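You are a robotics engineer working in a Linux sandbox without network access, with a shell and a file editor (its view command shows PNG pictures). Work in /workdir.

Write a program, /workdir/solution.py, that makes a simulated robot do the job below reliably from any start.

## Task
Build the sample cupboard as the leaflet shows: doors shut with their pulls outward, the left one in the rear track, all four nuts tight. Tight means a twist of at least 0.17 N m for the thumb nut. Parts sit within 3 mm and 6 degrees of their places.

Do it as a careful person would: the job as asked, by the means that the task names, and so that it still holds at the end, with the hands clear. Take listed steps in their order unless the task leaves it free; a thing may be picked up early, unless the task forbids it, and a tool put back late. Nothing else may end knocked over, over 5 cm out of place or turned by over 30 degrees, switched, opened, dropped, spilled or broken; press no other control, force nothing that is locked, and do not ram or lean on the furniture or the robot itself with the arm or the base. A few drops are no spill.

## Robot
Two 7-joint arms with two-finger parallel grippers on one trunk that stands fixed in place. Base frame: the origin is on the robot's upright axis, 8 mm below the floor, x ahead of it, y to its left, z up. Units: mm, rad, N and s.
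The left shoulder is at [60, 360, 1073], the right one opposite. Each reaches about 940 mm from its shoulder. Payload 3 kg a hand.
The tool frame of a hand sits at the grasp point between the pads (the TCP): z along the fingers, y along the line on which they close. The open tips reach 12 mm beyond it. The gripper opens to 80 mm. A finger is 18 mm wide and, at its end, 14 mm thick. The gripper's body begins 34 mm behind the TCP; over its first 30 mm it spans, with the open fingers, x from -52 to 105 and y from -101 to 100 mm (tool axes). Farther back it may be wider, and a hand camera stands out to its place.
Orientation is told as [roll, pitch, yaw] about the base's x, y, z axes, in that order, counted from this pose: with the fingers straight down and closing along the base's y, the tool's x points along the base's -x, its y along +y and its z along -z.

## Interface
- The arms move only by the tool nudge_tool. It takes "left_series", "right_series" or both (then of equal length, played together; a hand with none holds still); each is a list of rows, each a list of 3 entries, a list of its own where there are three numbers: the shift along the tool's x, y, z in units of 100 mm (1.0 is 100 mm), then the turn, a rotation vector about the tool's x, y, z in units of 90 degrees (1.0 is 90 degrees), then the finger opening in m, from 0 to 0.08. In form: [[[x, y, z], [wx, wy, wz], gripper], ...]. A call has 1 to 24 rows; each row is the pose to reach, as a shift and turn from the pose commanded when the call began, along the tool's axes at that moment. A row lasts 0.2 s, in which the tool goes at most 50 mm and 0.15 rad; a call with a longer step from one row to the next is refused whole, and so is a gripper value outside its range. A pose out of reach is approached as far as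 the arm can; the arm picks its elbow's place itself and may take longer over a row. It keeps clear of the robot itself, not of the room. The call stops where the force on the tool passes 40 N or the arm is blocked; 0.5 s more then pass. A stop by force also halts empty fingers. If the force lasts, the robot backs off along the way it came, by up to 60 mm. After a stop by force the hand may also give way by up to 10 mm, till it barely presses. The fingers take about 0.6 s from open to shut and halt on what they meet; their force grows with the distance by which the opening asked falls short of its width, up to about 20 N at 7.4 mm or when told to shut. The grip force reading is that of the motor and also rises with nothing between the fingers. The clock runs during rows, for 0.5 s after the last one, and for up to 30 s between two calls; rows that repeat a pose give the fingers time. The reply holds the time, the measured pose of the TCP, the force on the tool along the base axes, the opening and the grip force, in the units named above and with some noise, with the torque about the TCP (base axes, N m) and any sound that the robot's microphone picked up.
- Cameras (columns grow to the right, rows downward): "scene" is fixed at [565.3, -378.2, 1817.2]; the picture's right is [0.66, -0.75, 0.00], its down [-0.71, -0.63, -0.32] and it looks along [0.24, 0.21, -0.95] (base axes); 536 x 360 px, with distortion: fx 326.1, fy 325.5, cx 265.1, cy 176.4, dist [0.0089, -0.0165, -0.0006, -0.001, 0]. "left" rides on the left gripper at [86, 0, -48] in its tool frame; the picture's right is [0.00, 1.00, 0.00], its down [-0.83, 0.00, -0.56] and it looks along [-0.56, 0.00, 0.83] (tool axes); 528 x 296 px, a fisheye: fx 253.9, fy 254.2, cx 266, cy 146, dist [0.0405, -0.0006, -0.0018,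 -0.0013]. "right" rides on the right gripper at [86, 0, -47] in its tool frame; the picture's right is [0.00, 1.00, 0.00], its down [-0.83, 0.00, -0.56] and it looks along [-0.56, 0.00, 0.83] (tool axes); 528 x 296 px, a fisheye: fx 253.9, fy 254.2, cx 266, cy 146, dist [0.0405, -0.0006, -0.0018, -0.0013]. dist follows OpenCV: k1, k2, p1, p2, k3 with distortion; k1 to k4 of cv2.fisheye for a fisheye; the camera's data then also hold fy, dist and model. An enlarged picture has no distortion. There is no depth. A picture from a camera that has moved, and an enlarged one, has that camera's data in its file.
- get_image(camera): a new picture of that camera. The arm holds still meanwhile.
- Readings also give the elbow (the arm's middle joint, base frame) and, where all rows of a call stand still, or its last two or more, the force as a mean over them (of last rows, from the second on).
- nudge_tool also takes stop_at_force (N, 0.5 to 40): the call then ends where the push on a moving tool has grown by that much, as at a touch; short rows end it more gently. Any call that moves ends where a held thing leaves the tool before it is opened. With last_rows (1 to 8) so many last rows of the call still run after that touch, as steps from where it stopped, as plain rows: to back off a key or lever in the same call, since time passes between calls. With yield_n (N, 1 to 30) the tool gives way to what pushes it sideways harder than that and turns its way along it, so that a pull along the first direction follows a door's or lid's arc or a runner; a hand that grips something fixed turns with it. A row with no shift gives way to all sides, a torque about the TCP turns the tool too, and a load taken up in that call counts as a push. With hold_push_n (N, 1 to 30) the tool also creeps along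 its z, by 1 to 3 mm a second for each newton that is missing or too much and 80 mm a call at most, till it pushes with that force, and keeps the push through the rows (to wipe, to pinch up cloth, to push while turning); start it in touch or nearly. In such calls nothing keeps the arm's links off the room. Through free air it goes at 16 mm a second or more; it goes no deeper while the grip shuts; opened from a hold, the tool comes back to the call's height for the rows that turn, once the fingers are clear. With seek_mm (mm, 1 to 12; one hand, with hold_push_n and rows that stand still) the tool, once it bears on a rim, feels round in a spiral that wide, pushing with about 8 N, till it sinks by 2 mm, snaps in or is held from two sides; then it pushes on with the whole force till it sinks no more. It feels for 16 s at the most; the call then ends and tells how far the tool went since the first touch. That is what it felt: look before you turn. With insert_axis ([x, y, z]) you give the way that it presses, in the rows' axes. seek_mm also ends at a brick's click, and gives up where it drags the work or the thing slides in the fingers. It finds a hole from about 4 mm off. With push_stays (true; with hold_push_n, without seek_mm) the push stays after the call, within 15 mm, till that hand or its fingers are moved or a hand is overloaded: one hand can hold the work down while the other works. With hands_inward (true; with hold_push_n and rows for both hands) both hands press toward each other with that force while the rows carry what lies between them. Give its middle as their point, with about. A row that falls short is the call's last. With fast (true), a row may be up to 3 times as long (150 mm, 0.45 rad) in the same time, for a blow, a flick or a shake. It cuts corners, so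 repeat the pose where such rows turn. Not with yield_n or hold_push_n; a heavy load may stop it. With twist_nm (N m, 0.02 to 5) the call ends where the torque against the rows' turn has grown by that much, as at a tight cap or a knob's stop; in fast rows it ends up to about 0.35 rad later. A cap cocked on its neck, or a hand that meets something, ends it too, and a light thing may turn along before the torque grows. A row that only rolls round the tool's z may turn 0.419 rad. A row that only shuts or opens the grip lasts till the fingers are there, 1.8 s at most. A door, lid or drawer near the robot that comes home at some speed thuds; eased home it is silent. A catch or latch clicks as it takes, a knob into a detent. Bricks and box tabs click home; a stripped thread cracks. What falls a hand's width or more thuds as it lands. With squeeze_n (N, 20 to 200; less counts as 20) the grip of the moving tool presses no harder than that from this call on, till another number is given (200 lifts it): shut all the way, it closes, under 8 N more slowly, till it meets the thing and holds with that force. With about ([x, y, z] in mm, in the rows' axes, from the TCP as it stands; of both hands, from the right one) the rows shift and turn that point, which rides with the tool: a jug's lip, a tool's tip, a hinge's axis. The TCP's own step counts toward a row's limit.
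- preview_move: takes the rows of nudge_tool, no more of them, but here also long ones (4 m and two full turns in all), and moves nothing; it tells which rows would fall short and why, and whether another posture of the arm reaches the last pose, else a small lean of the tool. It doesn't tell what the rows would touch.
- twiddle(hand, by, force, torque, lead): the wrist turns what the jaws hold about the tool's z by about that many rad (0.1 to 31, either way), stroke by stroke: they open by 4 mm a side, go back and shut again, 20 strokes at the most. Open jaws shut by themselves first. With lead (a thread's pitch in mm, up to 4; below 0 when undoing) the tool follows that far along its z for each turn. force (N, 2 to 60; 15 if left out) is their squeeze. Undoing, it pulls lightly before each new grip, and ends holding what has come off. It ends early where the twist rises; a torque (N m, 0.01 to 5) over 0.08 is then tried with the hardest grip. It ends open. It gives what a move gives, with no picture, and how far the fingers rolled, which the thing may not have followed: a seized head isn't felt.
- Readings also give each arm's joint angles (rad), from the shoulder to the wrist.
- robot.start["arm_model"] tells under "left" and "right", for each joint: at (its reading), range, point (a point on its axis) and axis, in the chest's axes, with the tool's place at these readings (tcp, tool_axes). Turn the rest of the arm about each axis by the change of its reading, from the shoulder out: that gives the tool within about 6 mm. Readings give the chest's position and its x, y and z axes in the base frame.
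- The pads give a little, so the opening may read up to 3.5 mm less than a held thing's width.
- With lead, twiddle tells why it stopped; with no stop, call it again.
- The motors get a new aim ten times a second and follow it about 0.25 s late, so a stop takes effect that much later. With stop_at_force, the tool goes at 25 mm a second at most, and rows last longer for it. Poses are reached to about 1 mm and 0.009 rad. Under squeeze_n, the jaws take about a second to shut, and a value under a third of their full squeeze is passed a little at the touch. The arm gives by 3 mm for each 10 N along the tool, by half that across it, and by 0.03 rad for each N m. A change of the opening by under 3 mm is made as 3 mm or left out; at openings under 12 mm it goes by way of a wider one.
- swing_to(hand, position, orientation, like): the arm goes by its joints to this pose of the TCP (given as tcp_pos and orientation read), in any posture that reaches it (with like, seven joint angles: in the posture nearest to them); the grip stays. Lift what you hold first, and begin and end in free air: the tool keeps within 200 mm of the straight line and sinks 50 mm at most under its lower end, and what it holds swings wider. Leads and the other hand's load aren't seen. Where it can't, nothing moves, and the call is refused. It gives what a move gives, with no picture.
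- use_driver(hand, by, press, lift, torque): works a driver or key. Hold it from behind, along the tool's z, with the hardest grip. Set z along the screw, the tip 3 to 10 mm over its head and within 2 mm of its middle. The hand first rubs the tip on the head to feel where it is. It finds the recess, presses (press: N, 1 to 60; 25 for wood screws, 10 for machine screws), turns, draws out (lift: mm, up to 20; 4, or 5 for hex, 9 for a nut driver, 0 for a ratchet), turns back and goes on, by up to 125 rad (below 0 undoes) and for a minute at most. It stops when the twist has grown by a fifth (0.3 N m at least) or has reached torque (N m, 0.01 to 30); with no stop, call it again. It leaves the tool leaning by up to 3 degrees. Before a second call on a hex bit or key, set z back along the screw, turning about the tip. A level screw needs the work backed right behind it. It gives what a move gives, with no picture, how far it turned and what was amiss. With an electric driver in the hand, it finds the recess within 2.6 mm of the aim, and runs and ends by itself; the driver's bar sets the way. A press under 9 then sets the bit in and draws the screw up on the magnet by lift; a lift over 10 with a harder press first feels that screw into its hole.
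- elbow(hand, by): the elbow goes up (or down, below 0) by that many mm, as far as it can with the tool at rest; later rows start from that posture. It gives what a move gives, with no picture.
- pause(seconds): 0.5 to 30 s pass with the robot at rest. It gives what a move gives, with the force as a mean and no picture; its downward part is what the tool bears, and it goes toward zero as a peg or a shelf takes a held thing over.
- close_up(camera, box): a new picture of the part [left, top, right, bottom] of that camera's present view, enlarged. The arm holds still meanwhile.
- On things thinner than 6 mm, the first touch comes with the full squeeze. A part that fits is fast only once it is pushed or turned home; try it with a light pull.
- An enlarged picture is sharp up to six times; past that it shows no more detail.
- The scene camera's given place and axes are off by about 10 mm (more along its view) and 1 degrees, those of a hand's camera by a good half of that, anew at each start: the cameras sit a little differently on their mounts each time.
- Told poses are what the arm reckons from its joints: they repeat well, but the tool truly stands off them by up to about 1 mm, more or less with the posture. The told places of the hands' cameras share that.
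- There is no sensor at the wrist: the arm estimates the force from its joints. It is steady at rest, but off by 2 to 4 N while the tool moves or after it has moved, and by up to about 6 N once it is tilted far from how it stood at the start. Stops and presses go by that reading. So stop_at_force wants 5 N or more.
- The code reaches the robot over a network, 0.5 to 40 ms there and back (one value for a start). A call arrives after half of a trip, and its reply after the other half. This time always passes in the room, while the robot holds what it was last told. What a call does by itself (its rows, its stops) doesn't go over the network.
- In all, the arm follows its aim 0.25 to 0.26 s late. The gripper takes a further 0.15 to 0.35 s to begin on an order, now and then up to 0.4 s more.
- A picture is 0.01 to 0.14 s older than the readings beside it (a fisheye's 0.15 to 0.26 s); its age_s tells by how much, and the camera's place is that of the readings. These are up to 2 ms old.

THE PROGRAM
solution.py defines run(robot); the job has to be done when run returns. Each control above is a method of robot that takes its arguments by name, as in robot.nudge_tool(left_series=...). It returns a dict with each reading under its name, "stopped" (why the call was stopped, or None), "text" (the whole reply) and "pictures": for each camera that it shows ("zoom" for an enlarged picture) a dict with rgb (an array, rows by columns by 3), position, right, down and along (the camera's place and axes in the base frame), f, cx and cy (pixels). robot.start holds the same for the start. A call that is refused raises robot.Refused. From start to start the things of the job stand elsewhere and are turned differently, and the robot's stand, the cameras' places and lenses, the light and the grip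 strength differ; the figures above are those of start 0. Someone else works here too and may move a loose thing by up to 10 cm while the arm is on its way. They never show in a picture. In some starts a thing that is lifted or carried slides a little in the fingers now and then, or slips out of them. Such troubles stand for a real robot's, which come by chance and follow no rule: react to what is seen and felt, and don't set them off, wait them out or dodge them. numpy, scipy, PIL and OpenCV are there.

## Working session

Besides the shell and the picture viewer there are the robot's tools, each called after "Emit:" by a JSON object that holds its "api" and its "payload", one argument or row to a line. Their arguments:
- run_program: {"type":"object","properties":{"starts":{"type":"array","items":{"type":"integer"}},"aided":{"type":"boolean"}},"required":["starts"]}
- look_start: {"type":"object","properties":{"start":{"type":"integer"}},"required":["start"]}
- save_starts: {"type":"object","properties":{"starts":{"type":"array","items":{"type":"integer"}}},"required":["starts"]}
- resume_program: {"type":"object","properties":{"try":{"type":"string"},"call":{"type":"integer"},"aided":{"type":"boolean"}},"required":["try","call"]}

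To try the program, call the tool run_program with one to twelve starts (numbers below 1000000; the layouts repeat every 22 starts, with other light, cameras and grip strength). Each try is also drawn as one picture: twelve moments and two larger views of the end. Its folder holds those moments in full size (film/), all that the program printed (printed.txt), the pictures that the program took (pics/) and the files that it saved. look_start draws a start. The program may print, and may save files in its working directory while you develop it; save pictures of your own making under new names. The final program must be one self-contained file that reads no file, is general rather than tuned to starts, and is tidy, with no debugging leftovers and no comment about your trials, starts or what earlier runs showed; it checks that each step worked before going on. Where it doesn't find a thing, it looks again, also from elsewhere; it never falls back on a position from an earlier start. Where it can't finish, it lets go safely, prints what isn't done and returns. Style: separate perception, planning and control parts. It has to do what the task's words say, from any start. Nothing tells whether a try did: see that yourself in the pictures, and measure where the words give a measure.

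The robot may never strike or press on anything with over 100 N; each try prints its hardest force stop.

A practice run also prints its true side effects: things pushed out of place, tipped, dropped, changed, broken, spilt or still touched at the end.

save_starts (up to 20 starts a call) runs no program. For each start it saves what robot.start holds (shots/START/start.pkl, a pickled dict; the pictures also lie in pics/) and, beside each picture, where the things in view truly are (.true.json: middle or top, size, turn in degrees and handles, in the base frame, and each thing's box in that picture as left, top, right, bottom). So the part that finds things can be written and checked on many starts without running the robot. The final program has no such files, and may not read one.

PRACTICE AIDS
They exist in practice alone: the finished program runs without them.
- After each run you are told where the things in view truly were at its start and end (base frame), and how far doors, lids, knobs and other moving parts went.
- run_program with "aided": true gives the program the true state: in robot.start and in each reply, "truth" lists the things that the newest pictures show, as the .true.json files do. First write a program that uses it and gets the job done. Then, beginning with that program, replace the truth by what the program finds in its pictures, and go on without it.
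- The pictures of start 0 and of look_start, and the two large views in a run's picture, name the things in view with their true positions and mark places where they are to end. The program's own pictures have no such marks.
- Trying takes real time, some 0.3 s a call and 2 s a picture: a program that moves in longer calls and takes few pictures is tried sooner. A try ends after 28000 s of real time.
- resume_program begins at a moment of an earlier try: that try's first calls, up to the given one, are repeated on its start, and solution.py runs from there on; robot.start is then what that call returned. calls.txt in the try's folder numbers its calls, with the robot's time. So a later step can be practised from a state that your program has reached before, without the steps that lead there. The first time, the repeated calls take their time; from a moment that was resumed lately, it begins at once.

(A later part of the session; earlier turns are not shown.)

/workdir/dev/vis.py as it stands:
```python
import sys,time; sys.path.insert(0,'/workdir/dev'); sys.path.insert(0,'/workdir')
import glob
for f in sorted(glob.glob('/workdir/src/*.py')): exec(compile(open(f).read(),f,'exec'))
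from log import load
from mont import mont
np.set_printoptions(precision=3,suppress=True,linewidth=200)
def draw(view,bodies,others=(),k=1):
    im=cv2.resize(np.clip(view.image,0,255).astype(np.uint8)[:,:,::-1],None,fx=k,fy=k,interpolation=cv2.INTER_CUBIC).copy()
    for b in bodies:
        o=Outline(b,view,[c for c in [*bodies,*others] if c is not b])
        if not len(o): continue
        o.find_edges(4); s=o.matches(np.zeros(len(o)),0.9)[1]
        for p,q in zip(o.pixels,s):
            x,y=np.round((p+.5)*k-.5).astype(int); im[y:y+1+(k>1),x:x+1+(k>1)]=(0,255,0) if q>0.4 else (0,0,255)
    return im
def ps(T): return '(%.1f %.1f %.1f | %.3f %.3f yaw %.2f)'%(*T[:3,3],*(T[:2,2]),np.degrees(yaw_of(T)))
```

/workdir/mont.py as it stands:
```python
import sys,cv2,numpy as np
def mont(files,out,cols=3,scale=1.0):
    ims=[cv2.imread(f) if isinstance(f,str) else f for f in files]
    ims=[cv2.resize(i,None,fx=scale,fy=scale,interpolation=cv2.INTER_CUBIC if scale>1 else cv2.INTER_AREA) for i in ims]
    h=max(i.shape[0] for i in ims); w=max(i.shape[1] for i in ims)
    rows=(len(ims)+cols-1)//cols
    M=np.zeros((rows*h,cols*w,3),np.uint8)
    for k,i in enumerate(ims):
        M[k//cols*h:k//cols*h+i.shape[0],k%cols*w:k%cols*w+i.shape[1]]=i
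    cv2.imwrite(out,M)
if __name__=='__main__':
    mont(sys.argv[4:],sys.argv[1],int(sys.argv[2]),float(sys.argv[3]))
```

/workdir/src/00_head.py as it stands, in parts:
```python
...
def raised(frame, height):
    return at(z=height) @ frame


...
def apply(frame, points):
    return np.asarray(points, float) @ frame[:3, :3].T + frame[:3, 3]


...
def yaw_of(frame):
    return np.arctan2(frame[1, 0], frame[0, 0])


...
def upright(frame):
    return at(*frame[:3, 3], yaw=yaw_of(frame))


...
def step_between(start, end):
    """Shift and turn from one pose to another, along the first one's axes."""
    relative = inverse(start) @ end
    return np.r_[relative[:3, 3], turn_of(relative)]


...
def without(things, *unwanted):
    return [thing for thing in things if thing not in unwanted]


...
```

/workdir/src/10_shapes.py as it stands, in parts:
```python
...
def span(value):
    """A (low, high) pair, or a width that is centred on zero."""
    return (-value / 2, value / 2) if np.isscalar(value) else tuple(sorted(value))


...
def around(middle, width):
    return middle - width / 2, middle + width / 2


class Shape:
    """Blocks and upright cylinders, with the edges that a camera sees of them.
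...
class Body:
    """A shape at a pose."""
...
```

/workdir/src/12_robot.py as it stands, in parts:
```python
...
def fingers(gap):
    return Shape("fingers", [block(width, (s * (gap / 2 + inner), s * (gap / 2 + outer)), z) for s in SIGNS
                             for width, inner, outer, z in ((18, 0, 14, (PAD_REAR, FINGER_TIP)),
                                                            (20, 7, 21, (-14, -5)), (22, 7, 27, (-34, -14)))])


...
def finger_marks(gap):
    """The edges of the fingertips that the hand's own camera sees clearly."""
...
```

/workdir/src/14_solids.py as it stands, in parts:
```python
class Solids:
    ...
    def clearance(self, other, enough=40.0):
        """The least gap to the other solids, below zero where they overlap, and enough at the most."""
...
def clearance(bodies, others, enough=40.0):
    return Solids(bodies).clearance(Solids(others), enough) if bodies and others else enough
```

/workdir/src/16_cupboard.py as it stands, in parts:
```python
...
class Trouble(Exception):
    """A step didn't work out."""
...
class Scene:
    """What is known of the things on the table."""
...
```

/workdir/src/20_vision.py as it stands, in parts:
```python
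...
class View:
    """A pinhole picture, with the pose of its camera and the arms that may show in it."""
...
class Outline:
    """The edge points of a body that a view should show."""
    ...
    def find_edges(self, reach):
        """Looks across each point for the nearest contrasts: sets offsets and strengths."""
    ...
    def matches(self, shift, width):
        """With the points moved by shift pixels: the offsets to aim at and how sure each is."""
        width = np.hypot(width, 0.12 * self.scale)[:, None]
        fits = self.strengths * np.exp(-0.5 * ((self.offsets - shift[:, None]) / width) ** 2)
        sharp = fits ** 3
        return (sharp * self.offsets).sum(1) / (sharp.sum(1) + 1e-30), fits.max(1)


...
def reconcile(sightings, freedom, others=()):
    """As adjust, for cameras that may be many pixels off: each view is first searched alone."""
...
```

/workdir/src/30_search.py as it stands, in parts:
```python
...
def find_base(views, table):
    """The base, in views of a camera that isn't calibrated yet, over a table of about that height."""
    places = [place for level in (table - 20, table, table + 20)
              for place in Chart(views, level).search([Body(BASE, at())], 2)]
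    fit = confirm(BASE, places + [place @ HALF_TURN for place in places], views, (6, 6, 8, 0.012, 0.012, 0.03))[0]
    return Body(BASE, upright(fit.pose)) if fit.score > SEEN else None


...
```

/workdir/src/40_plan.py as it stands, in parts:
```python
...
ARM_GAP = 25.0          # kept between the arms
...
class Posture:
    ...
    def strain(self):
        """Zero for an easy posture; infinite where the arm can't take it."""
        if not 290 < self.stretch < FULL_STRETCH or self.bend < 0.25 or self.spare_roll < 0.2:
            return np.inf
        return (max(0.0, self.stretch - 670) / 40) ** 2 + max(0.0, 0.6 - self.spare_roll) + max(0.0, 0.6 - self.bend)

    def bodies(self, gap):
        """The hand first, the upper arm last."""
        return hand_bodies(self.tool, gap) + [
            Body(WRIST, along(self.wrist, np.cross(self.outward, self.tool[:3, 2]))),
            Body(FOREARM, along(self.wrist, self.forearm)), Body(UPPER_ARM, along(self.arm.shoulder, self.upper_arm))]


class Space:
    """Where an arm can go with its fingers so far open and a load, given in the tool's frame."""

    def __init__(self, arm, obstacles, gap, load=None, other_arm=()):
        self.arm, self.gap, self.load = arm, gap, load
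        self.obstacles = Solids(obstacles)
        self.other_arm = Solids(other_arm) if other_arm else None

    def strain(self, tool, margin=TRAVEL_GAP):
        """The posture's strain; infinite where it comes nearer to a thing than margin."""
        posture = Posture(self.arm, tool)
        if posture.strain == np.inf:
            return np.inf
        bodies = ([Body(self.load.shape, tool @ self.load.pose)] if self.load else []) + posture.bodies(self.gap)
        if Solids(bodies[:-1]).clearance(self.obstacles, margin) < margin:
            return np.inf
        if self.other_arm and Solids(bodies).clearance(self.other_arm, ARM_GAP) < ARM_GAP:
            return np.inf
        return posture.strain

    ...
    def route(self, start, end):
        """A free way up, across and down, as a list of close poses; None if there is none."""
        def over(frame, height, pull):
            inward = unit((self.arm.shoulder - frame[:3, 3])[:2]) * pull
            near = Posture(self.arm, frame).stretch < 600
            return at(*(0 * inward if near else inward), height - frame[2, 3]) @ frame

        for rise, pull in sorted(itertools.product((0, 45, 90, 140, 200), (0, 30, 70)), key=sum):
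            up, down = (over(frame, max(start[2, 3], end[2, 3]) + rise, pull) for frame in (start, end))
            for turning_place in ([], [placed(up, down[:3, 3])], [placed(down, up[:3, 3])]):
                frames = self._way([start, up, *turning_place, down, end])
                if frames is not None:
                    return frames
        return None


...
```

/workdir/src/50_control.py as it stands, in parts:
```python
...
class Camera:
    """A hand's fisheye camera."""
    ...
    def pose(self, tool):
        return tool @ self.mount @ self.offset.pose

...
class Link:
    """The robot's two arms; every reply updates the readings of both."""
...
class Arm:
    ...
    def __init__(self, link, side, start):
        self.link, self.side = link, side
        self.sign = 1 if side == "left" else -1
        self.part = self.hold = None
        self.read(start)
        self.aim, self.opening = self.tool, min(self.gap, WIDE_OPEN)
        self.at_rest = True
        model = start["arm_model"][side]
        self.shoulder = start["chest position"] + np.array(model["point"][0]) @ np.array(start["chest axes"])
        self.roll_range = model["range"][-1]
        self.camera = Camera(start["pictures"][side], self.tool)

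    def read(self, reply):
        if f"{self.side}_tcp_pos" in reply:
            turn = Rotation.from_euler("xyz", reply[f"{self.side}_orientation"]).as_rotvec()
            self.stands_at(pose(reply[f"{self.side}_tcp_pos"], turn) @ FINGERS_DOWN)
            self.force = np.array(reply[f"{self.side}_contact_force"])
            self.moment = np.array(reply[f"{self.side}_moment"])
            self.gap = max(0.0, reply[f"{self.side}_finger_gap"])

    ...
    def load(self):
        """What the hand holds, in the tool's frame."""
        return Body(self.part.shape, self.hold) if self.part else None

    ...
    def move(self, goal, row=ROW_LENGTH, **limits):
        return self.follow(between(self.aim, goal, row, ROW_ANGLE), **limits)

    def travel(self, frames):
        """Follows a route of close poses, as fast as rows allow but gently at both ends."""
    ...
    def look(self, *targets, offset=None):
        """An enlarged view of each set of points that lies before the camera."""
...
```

View /workdir/start0/pics/000_scene.png

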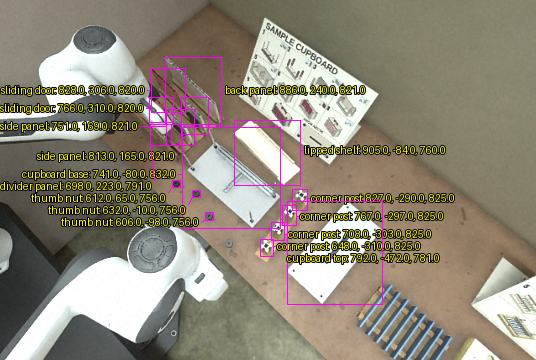

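```bash
cd /workdir && python3 dev/maps.py | head -3 | cut -c1-1500; cat dev/s7.py dev/ctl0.py; python3 -c "
import json
for t in json.load(open('shots/1/pics/000_scene.true.json'))['things']: print(t)" | cut -c1-260
```

```text
dict_keys(['stopped', 'text', 'clock', 'left_tcp_pos', 'left_orientation', 'left_contact_force', 'left_moment', 'left_finger_gap', 'left_grip_force', 'left_joint angles', 'left_elbow', 'right_tcp_pos', 'right_orientation', 'right_contact_force', 'right_moment', 'right_finger_gap', 'right_grip_force', 'right_joint angles', 'right_elbow', 'chest position', 'chest axes', 'pictures', 'arm_model'])
{'at': [0.17558, -0.23981, 0.12374, 2.38674, 0.03526, 0.99257, 0.27646], 'range': [[-2.86234, 2.86234], [-1.72788, 1.72788], [-2.86234, 2.86234], [0.10472, 3.03687], [-2.86234, 2.86234], [-0.57596, 3.12414], [-3.64774, 2.07694]], 'point': [[60.0, -360.0, 0.0], [60.0, -360.0, 0.0], [-13.9, -373.1, 307.0], [62.6, -349.2, 326.4], [414.6, -246.3, 185.8], [414.6, -246.3, 185.8], [499.3, -222.2, 78.8]], 'axis': [[0.0, 0.0, 1.0], [-0.1747, 0.9846, 0.0], [-0.2339, -0.0415, 0.9714], [-0.2914, 0.9562, -0.0293], [0.8059, 0.2288, -0.5461], [-0.273, 0.962, 0.0002], [0.0004, 0.0003, -1.0]], 'slides': [False, False, False, False, False, False, False], 'tcp': [499.3, -222.2, -21.2], 'tool_axes': [[-1.0, -0.0001, -0.0004], [-0.0001, 1.0, 0.0003], [0.0004, 0.0003, -1.0]]}
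0 [] [0, 0, 0]
exec(open('/workdir/dev/e3.py').read().split('ims=[]')[0])
import os
def survey7(S):
    log=load(f'runs/007_start{S}'); r0=log[0][2]; out={}
    b=[t for t in r0['truth'] if t['name']=='cupboard base'][0]
    f=f'/tmp/cal{S}.pkl'; cal=pickle.load(open(f,'rb')) if os.path.exists(f) else {}
    for s in SIDES:
        base=Body(BASE,at(*b['centre'][:2],b['foot_top_z'][0],np.radians(b['yaw']))); T0=base.pose
        mount=inverse(tool(r0,s))@camera_pose(r0['pictures'][s]); eye=Offset(np.eye(4))
        Z=[r['pictures']['zoom'] for n,kw,r in log if n=='close_up' and kw['camera']==s and isinstance(r,dict)]
        mk=lambda z,g:View(z,eye,[Body(sh,camera_pose(z)@inverse(mount)) for sh in (fingers(g),PALM)])
        if s not in cal:
            V=[mk(z,40) for z in Z[4:11]]; F=View(Z[11],eye)
            sc=reconcile([(base,V),(Body(finger_marks(40),F.told@inverse(mount)),[F])],{base:(8,8,8,.002,.002,.05),eye:(8,8,8,.015,.015,.015)})
            print(S,s,round(sc,2),np.round(base.pose[:3,3]-T0[:3,3],1)); cal[s]=eye.pose
        eye.pose=cal[s]; out[s]=[mk(z,80) for z in Z[:4]]
    pickle.dump(cal,open(f,'wb'))
    return out,r0['truth'],T0[2,3]
exec(open('/workdir/dev/vis.py').read())
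from log import Logged
def camera_pose(picture):
    out=np.eye(4); axes=np.array([picture["right"], picture["down"], picture["along"]]).T
    out[:3,:3]=Rotation.from_matrix(axes).as_matrix(); out[:3,3]=picture['position']; return out
class Arm0:
    def __init__(s,robot,side):
        s.robot,s.side=robot,side; s.read(robot.start); s.aim=s.tool; s.opening=80
        p=robot.start['pictures'][side]; s.mount=inverse(s.tool)@camera_pose(p); s.pic=p
    def read(s,r):
        s.tool=np.eye(4); s.tool[:3,:3]=Rotation.from_euler('xyz',r[s.side+'_orientation']).as_matrix(); s.tool[:3,3]=r[s.side+'_tcp_pos']; s.tool=s.tool@FINGERS_DOWN
        s.force=np.array(r[s.side+'_contact_force']); s.gap=r[s.side+'_finger_gap']; s.r=r
    def follow(s,poses,**kw):
        for k in range(0,len(poses),20):
            ch=poses[k:k+20]; st=[step_between(s.aim,p) for p in ch]
            r=s.robot.nudge_tool(**{s.side+'_series':[[list(q[:3]/100),list(q[3:]/(np.pi/2)),s.opening/1000] for q in st]},**kw)
            s.read(r); s.aim=ch[-1]
            if r['stopped'] or distance(s.aim,s.tool)[0]>6:
                print('STOP',s.side,r['stopped'],r['text'][-200:]); s.aim=s.tool; return False
        return True
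    def move(s,p,length=45,**kw): return s.follow(between(s.aim,p,length,0.14),**kw)
    def zoom(s,points):
        q=apply(inverse(s.tool@s.mount),points); K=np.array([[253.9,0,266],[0,254.2,146],[0,0,1.]])
        px=cv2.fisheye.distortPoints((q[:,:2]/q[:,2:])[None],K,np.array([0.0405,-0.0006,-0.0018,-0.0013]))[0]
        box=np.r_[px.min(0),px.max(0)].clip(0,[528,296,528,296])
        try: return s.robot.close_up(camera=s.side,box=[float(b) for b in box])['pictures']['zoom']
        except s.robot.Refused as e: print('refused',box,e)
{'name': 'cupboard base', 'centre': [700.0, -54.0, 823.0], 'size': [300.0, 140.0, 169.0], 'yaw': -91.0, 'tilt': 0, 'foot_top_z': [738.0, 907.0], 'box': [161, 114, 274, 235]}
{'name': 'corner post', 'centre': [563.0, -280.0, 815.0], 'size': [26.0, 26.0, 130.0], 'yaw': -98.0, 'tilt': 0, 'foot_top_z': [750.0, 880.0], 'box': [171, 176, 196, 260]}
{'name': 'corner post', 'centre': [623.0, -288.0, 815.0], 'size': [26.0, 26.0, 130.0], 'yaw': -98.0, 'tilt': 0, 'foot_top_z': [750.0, 880.0], 'box': [209, 171, 232, 254]}
{'name': 'corner post', 'centre': [682.0, -296.0, 815.0], 'size': [26.0, 26.0, 130.0], 'yaw': -98.0, 'tilt': 0, 'foot_top_z': [750.0, 880.0], 'box': [245, 167, 267, 248]}
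{'name': 'corner post', 'centre': [742.0, -304.0, 815.0], 'size': [26.0, 26.0, 130.0], 'yaw': -98.0, 'tilt': 0, 'foot_top_z': [750.0, 880.0], 'box': [280, 163, 300, 242]}
{'name': 'back panel', 'centre': [815.0, 253.0, 812.0], 'size': [252.0, 8.0, 129.0], 'yaw': -94.0, 'tilt': 0, 'foot_top_z': [747.0, 876.0], 'box': [193, 107, 225, 171]}
{'name': 'side panel', 'centre': [679.0, 184.0, 812.0], 'size': [92.0, 20.0, 129.0], 'yaw': -94.0, 'tilt': 0, 'foot_top_z': [747.0, 876.0], 'box': [160, 120, 177, 176]}
{'name': 'sliding door', 'centre': [696.0, 325.0, 810.0], 'size': [128.0, 8.0, 126.0], 'yaw': -94.0, 'tilt': 0, 'foot_top_z': [747.0, 873.0], 'box': [149, 112, 164, 161]}
{'name': 'side panel', 'centre': [741.0, 179.0, 812.0], 'size': [92.0, 20.0, 129.0], 'yaw': -94.0, 'tilt': 0, 'foot_top_z': [747.0, 876.0], 'box': [184, 118, 202, 176]}
{'name': 'sliding door', 'centre': [758.0, 320.0, 810.0], 'size': [128.0, 8.0, 126.0], 'yaw': -94.0, 'tilt': 0, 'foot_top_z': [747.0, 873.0], 'box': [171, 110, 189, 159]}
{'name': 'divider panel', 'centre': [627.0, 238.0, 781.0], 'size': [78.0, 8.0, 68.0], 'yaw': -94.0, 'tilt': 0, 'foot_top_z': [747.0, 815.0], 'box': [136, 142, 147, 173]}
{'name': 'lipped shelf', 'centre': [843.0, -48.0, 750.0], 'size': [258.0, 80.0, 24.0], 'yaw': -95.0, 'tilt': 0, 'foot_top_z': [738.0, 762.0], 'box': [234, 170, 313, 215]}
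{'name': 'cupboard top', 'centre': [675.0, -459.0, 771.0], 'size': [300.0, 140.0, 54.0], 'yaw': 157.0, 'tilt': 0, 'foot_top_z': [744.0, 798.0], 'box': [195, 253, 430, 323]}
{'name': 'thumb nut', 'centre': [569.0, 112.0, 746.0], 'size': [25.0, 25.0, 16.0], 'yaw': 36.0, 'tilt': 0, 'foot_top_z': [738.0, 754.0], 'box': [125, 185, 137, 194]}
{'name': 'thumb nut', 'centre': [575.0, -45.0, 746.0], 'size': [25.0, 25.0, 16.0], 'yaw': -94.0, 'tilt': 0, 'foot_top_z': [738.0, 754.0], 'box': [147, 205, 159, 215]}
{'name': 'thumb nut', 'centre': [541.0, -111.0, 746.0], 'size': [25.0, 25.0, 16.0], 'yaw': 177.0, 'tilt': 0, 'foot_top_z': [738.0, 754.0], 'box': [138, 219, 152, 230]}
```

View /tmp/a.png

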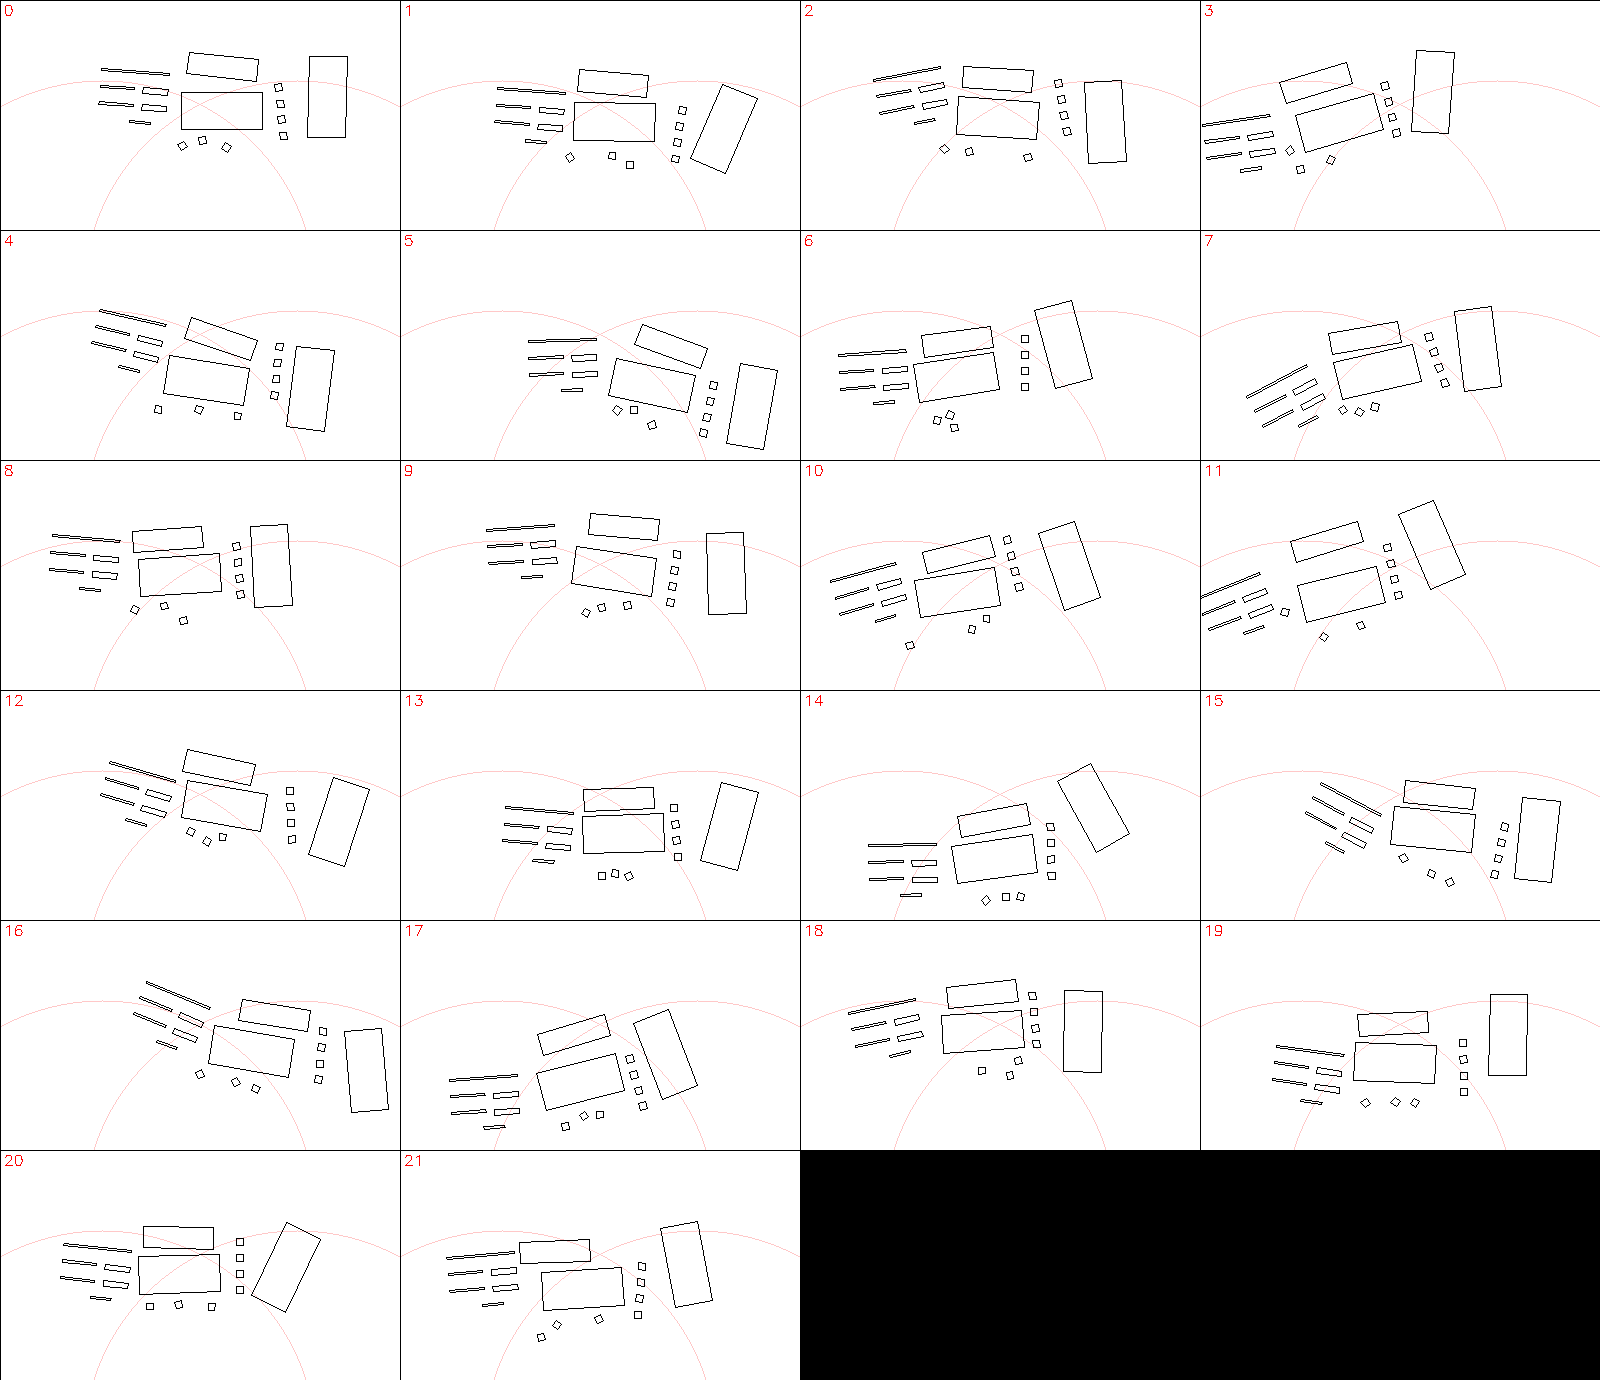

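```bash
cd /workdir && cat > src/52_mover.py <<'EOF'
class Mover:
    """Takes the arms about the scene on free ways."""

    def __init__(self, link, scene):
        self.link, self.scene = link, scene

    def space(self, arm, others_tools=(None,), arm_gap=ARM_GAP):
        """Where the arm can go while the other one stands as it does, or at any of these poses."""
        other = self.link.other(arm)
        return Space(arm, without(self.scene.obstacles, arm.part, other.part), arm.gap, arm.load,
                     [body for tool in others_tools for body in other.bodies(tool)], arm_gap)

    def try_to_go(self, arm, goal):
        """Goes there if there is a free way, and tells whether there was."""
        route = self.space(arm).route(arm.aim, goal)
        if route and not arm.travel(route):
            raise Trouble(f"the {arm.side} arm was stopped on its way")
        return route is not None

    def go(self, arm, goal):
        """Goes there; the other arm makes way if need be."""
        if not self.try_to_go(arm, goal):
            self.park(self.link.other(arm))
            if not self.try_to_go(arm, goal):
                raise Trouble(f"the {arm.side} arm has no free way")

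    def park(self, arm):
        if not self.try_to_go(arm, arm.home):
            raise Trouble(f"the {arm.side} arm has no free way back")

    def make_way(self, arm, tools):
        """Parks the other arm unless it is clear of this one at all these poses."""
        other = self.link.other(arm)
        if any(clearance(arm.bodies(tool), other.bodies()) < ARM_GAP + 10 for tool in tools):
            self.park(other)


EOF
python3 - <<'EOF'
import re
p='/workdir/src/40_plan.py'; s=open(p).read()
s=s.replace("""    def __init__(self, arm, obstacles, gap, load=None, other_arm=()):
        self.arm, self.gap, self.load = arm, gap, load""","""    def __init__(self, arm, obstacles, gap, load=None, other_arm=(), arm_gap=ARM_GAP):
        self.arm, self.gap, self.load, self.arm_gap = arm, gap, load, arm_gap""")
s=s.replace("clearance(self.other_arm, ARM_GAP) < ARM_GAP","clearance(self.other_arm, self.arm_gap) < self.arm_gap")
s=s.replace("""        for rise, pull in sorted(""","""        if self.strain(end) == np.inf:
            return None
        for rise, pull in sorted(""")
open(p,'w').write(s)
p='/workdir/src/50_control.py'; s=open(p).read()
s=s.replace("""        self.camera = Camera(start["pictures"][side], self.tool)
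""","""        self.camera = Camera(start["pictures"][side], self.tool)
        self.home = self.before_shoulder(250, 80, 110)

    def before_shoulder(self, ahead, inward, up):
        \"\"\"The pose with the fingers down at this offset from the shoulder.\"\"\"
        return pose(self.shoulder + (ahead, -self.sign * inward, up)) @ FINGERS_DOWN
""")
open(p,'w').write(s)
EOF
cat > src/54_survey.py <<'EOF'
# ======================================================================
# Looking round
# ======================================================================

USUAL_TABLE = 745.0
OVERLOOKS = ((340, 120, 130), (440, 160, 110), (280, 80, 170))      # ahead of, inside and above the shoulder
# Where the base is seen from to calibrate a camera: bearing, distance, height and the hand's turn.
CALIBRATION_STANDS = ((0.0, 200, 330, (0, 0, 0)), (0.3, 130, 270, (0, 0, 0.5)), (0.0, 230, 260, (0, -0.45, 0)),
                      (-0.5, 150, 280, (0, 0, -0.4)), (-0.7, 110, 330, (0.4, 0, 0)), (-1.5, 120, 300, (0, 0, 0)),
                      (-0.3, 260, 300, (0, -0.2, 0.4)), (0.3, 280, 340, (0, -0.2, -0.3)))


def overlook(arm, table):
    """Views of the table before a hand, tile by tile."""
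    x, y = arm.tool[:2, 3]
    return arm.look(*[list(itertools.product(around(x + ahead, 340), around(y + arm.sign * aside, 330),
                                             (table, table + 60)))
                      for ahead in (100, 420) for aside in (-220, 80, 380)])


def first_look(link):
    """Looks over the table, from elsewhere too, till the base is seen: the scene and the views."""
    for spot in OVERLOOKS:
        views = {}
        for arm in sorted(link.arms, key=lambda arm: -arm.sign * arm.tool[1, 3]):
            goal = arm.before_shoulder(*spot)
            if not (arm.move(raised(arm.aim, np.clip(goal[2, 3] - arm.aim[2, 3] - 80, 0, None))) and arm.move(goal)):
                raise Trouble(f"the {arm.side} arm was stopped on its way up")
        for arm in link.arms:
            views[arm] = overlook(arm, USUAL_TABLE)
        for arm in link.arms:
            base = find_base(views[arm], USUAL_TABLE)
            if base:
                return Scene(base), sum(views.values(), [])
    raise Trouble("the cupboard's base is nowhere to be seen")


class Scout:
    """Takes the cameras where they are needed and keeps the scene up to date."""

    def __init__(self, mover):
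        self.mover, self.link, self.scene = mover, mover.link, mover.scene

    def calibrate(self, arm):
        """Finds how the hand's camera sits on its mount, from views of the base and of the fingers."""
        base, offset = self.scene.base, arm.camera.offset
        self.mover.park(self.link.other(arm))
        ahead = np.arctan2(*(base.middle - arm.shoulder)[1::-1])
        views = []
        for bearing, reach, height, turn in CALIBRATION_STANDS:
            tool = (at(*base.pose[:3, 3], yaw=ahead + arm.sign * bearing)
                    @ pose((-reach, 0, height), np.array(turn) * (arm.sign, 1, arm.sign)) @ FINGERS_DOWN)
            if len(views) < 6 and self.mover.try_to_go(arm, tool):
                views += arm.look(base.corners)
        finger_view, = arm.look(apply(arm.tool, list(itertools.product((-9, 12), span(arm.gap + 52), (-8, 22)))))
        finger_view.arms = []
        marks = Body(finger_marks(round(arm.gap)), arm.tool)
        for _ in range(3):
            score = reconcile([(base, views), (marks, [finger_view])],
                              {base: (8, 8, 8, 0.002, 0.002, 0.05), offset: (8, 8, 8, 0.015, 0.015, 0.015)})
            dbg("calibrated", arm.side, len(views), round(score, 2), ps(base.pose), step_between(at(), offset.pose) * K6)  #DBG
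            if score > SEEN:
                base.pose = upright(base.pose)
                return base.pose[2, 3]
        raise Trouble(f"the {arm.side} camera could not be calibrated")


EOF
cat > src/60_job.py <<'EOF'
def run(robot):
    link = Link(robot)
    scene, views = first_look(link)
    dbg("base", ps(scene.base.pose))
    wide = sum([arm.look(list(itertools.product((600, 1200), (-400, 400), (745, 900)))) for arm in link.arms], [])
    scout = Scout(Mover(link, scene))
    scene.table = np.mean([scout.calibrate(arm) for arm in link.arms])
    for arm in link.arms:
        scout.mover.park(arm)
    r = robot.get_image(camera="scene")
    save("survey.pkl", dict(scene=scene, views=views, wide=wide, link=link, top=r["pictures"]["scene"], truth=r.get("truth")))
EOF
cat > dev/hooks.py <<'EOF'
# dev only
import sys, os, time, pickle, traceback
sys.path.insert(0, '/workdir/dev'); sys.path.insert(0, '/workdir')
from log import Logged, load
from mont import mont
cv2.setNumThreads(1)
np.set_printoptions(precision=2, suppress=True, linewidth=200)
K6 = np.array([1, 1, 1, 1e3, 1e3, 1e3])
DEV = dict(robot=None, log=None, shots=0)
def ps(T): return '(%.1f %.1f %.1f|%.3f %.3f y%.2f)' % (*T[:3, 3], *(T[:2, 2]), np.degrees(yaw_of(T)))
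def dbg(*a):
    r = DEV['robot']
    if r is None:
        if DEV.get('loud'): print(*a)
        return
    print('[%d %.0fs c%.0f]' % (r.n, r.clock, time.process_time()), *a, file=DEV['log'], flush=True)
def registry():
    g = globals(); reg = {}
    for k, v in list(g.items()):
        if isinstance(v, Shape) and k.isupper(): reg['shape:' + v.name] = v
    for step in STEPS:
        for seat in step: reg['seat:' + seat.name] = seat
    return reg
def _view_state(v):
    d = {k: x for k, x in v.__dict__.items() if k not in ('edges', 'edge_distances', 'image')}
    return d
def _view_set(v, d):
    v.__dict__.update(d); v.image = cv2.GaussianBlur(np.float32(cv2.imread(d['file'])[:, :, ::-1]), (0, 0), 0.6)
_view_init = View.__init__
def _view_new(v, picture, *a, **k):
    _view_init(v, picture, *a, **k); v.file = picture.get('file')
View.__init__, View.__getstate__, View.__setstate__ = _view_new, _view_state, _view_set
def save(name, obj):
    ids = {id(v): k for k, v in registry().items()}; g = globals()
    class P(pickle.Pickler):
        def persistent_id(s, o):
            if isinstance(o, Logged): return 'robot'
            if isinstance(o, type) and g.get(o.__name__) is o and o.__module__ == Shape.__module__: return 'class:' + o.__name__
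            return ids.get(id(o))
    with open(name, 'wb') as f: P(f).dump(obj)
def restore(name):
    reg = registry(); g = globals()
    class U(pickle.Unpickler):
        def persistent_load(s, k): return DEV['robot'] if k == 'robot' else g[k[6:]] if k.startswith('class:') else reg[k]
    with open(name, 'rb') as f: return U(f).load()
def keep(tag, **things):
    if DEV['robot'] is not None: save('%s_%04d.pkl' % (tag, DEV['robot'].n), things)
def draw(view, bodies, others=(), k=1):
    im = cv2.resize(np.clip(view.image, 0, 255).astype(np.uint8)[:, :, ::-1], None, fx=k, fy=k, interpolation=cv2.INTER_CUBIC).copy()
    for b in bodies:
        o = Outline(b, view, [c for c in [*bodies, *others] if c is not b])
        if not len(o): continue
        o.find_edges(4); s = o.matches(np.zeros(len(o)), 0.9)[1]
        for p, q in zip(o.pixels, s):
            x, y = np.round((p + .5) * k - .5).astype(int); im[y:y + 2, x:x + 2] = (0, 255, 0) if q > 0.4 else (0, 0, 255)
    return im
NAMES = {'cupboard base': BASE, 'corner post': POST, 'back panel': BACK, 'side panel': SIDE, 'sliding door': DOOR, 'divider panel': DIVIDER, 'lipped shelf': SHELF, 'cupboard top': TOP, 'thumb nut': NUT}
def check(bodies, truth):
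    return [int(min([np.linalg.norm(b.middle - t['centre']) for b in bodies if b.shape is NAMES[t['name']]], default=999) + .5) for t in truth if t['name'] in NAMES]
_run = run
def run(robot):
    DEV['robot'] = Logged(robot); DEV['log'] = open('dbg.txt', 'w')
    try:
        if RESUME: resume(restore(RESUME))
        else: _run(DEV['robot'])
    except Exception:
        dbg(traceback.format_exc()); print(traceback.format_exc()[-300:])
    dbg('end')
EOF
cat > dev/log.py <<'EOF'
"""dev only: record every call, and load a record again"""
import pickle, glob, cv2, time, copy, os, numpy as np
class Logged:
    def __init__(s, robot):
        s._r=robot; s.Refused=robot.Refused; s.start=robot.start; s._f=open('log.pkl','wb'); s.n=0; s.clock=0; s.truth=None
        os.makedirs('v',exist_ok=True); s._put('start',{},robot.start)
    def _put(s,name,kw,r):
        if isinstance(r,dict):
            r=dict(r); r['pictures']={c:{k:v for k,v in p.items() if k!='rgb'} for c,p in r.get('pictures',{}).items()}
        pickle.dump((name,kw,r),s._f); s._f.flush()
    def __getattr__(s,name):
        if name.startswith('_'): raise AttributeError(name)
        f=getattr(s._r,name)
        def g(**kw):
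            s.n+=1
            try: r=f(**kw)
            except s.Refused as e:
                s._put(name,kw,str(e)); raise
            s.clock=r.get('clock',s.clock)
            for c,p in r.get('pictures',{}).items():
                p['file']=os.path.abspath('v/%04d_%s.png'%(s.n,c)); cv2.imwrite(p['file'],np.asarray(p['rgb'],np.uint8)[:,:,::-1])
            if r.get('truth'): s.truth=r['truth']
            s._put(name,kw,r); return r
        return g
def load(d):
    out=[]
    with open(d+'/log.pkl','rb') as f:
        while True:
            try: out.append(pickle.load(f))
            except Exception: break
    return out
EOF
cat > dev/vis.py <<'EOF'
import os
os.environ['OMP_NUM_THREADS']=os.environ['OPENBLAS_NUM_THREADS']='1'
import glob
RESUME=None
for f in sorted(glob.glob('/workdir/src/*.py'))+['/workdir/dev/hooks.py']: exec(compile(open(f).read(),f,'exec'))
EOF
cat > build.py <<'EOF'
"""python3 build.py [final | resume PKL]"""
import sys,glob,os
text=''.join(open(f).read() for f in sorted(glob.glob('/workdir/src/*.py')))
if sys.argv[1:2]==['final']:
    text=''.join(l for l in text.splitlines(True) if not l.rstrip().endswith('#DBG'))
else:
    text+='\n\nRESUME=%r\n'%(os.path.abspath(sys.argv[2]) if sys.argv[1:2]==['resume'] else None)+open('/workdir/dev/hooks.py').read()
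compile(text,'solution.py','exec'); open('/workdir/solution.py','w').write(text); print(len(text.splitlines()),'lines')
EOF
python3 build.py; df -h /workdir | tail -1; du -sh runs; grep -h -o "^[a-z_]*tcp_pos.*" /dev/null; python3 -c "
import pickle
for L in range(22):
    s=pickle.load(open(f'shots/{L}/start.pkl','rb')); print(L,[round(v) for v in s['left_tcp_pos']+s['right_tcp_pos']],end='; ')"
```

```text
1569 lines
/dev/vda        252G  1.9G   80G   3% /
385M	runs
0 [682, 140, 1046, 499, -222, 1052]; 1 [666, 146, 982, 588, -362, 1026]; 2 [631, 293, 1028, 504, -169, 1039]; 3 [511, 449, 1062, 481, -66, 993]; 4 [542, 208, 1100, 527, -308, 1014]; 5 [661, 113, 1011, 476, -436, 1033]; 6 [527, 381, 1052, 600, -37, 1007]; 7 [528, 325, 1086, 680, -141, 1038]; 8 [554, 401, 998, 507, -108, 1013]; 9 [595, 225, 1083, 507, -309, 1020]; 10 [481, 340, 995, 511, -103, 1037]; 11 [483, 405, 1001, 409, -33, 1058]; 12 [575, 210, 1062, 601, -336, 989]; 13 [674, 172, 994, 477, -239, 1035]; 14 [551, 244, 983, 592, -236, 1005]; 15 [644, 177, 1016, 479, -397, 1017]; 16 [600, 118, 1039, 416, -384, 1032]; 17 [467, 254, 1013, 518, -152, 987]; 18 [542, 343, 1063, 611, -219, 1059]; 19 [653, 247, 1078, 538, -274, 1079]; 20 [267, 588, 1087, 654, -156, 997]; 21 [525, 264, 1000, 508, -174, 1072]; 
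```

```bash
cd /workdir && sed -i 's/key=lambda arm: -arm.sign \* arm.tool\[1, 3\]/key=lambda arm: arm.sign * arm.tool[1, 3]/' src/54_survey.py && python3 build.py
```

```text
1569 lines
```

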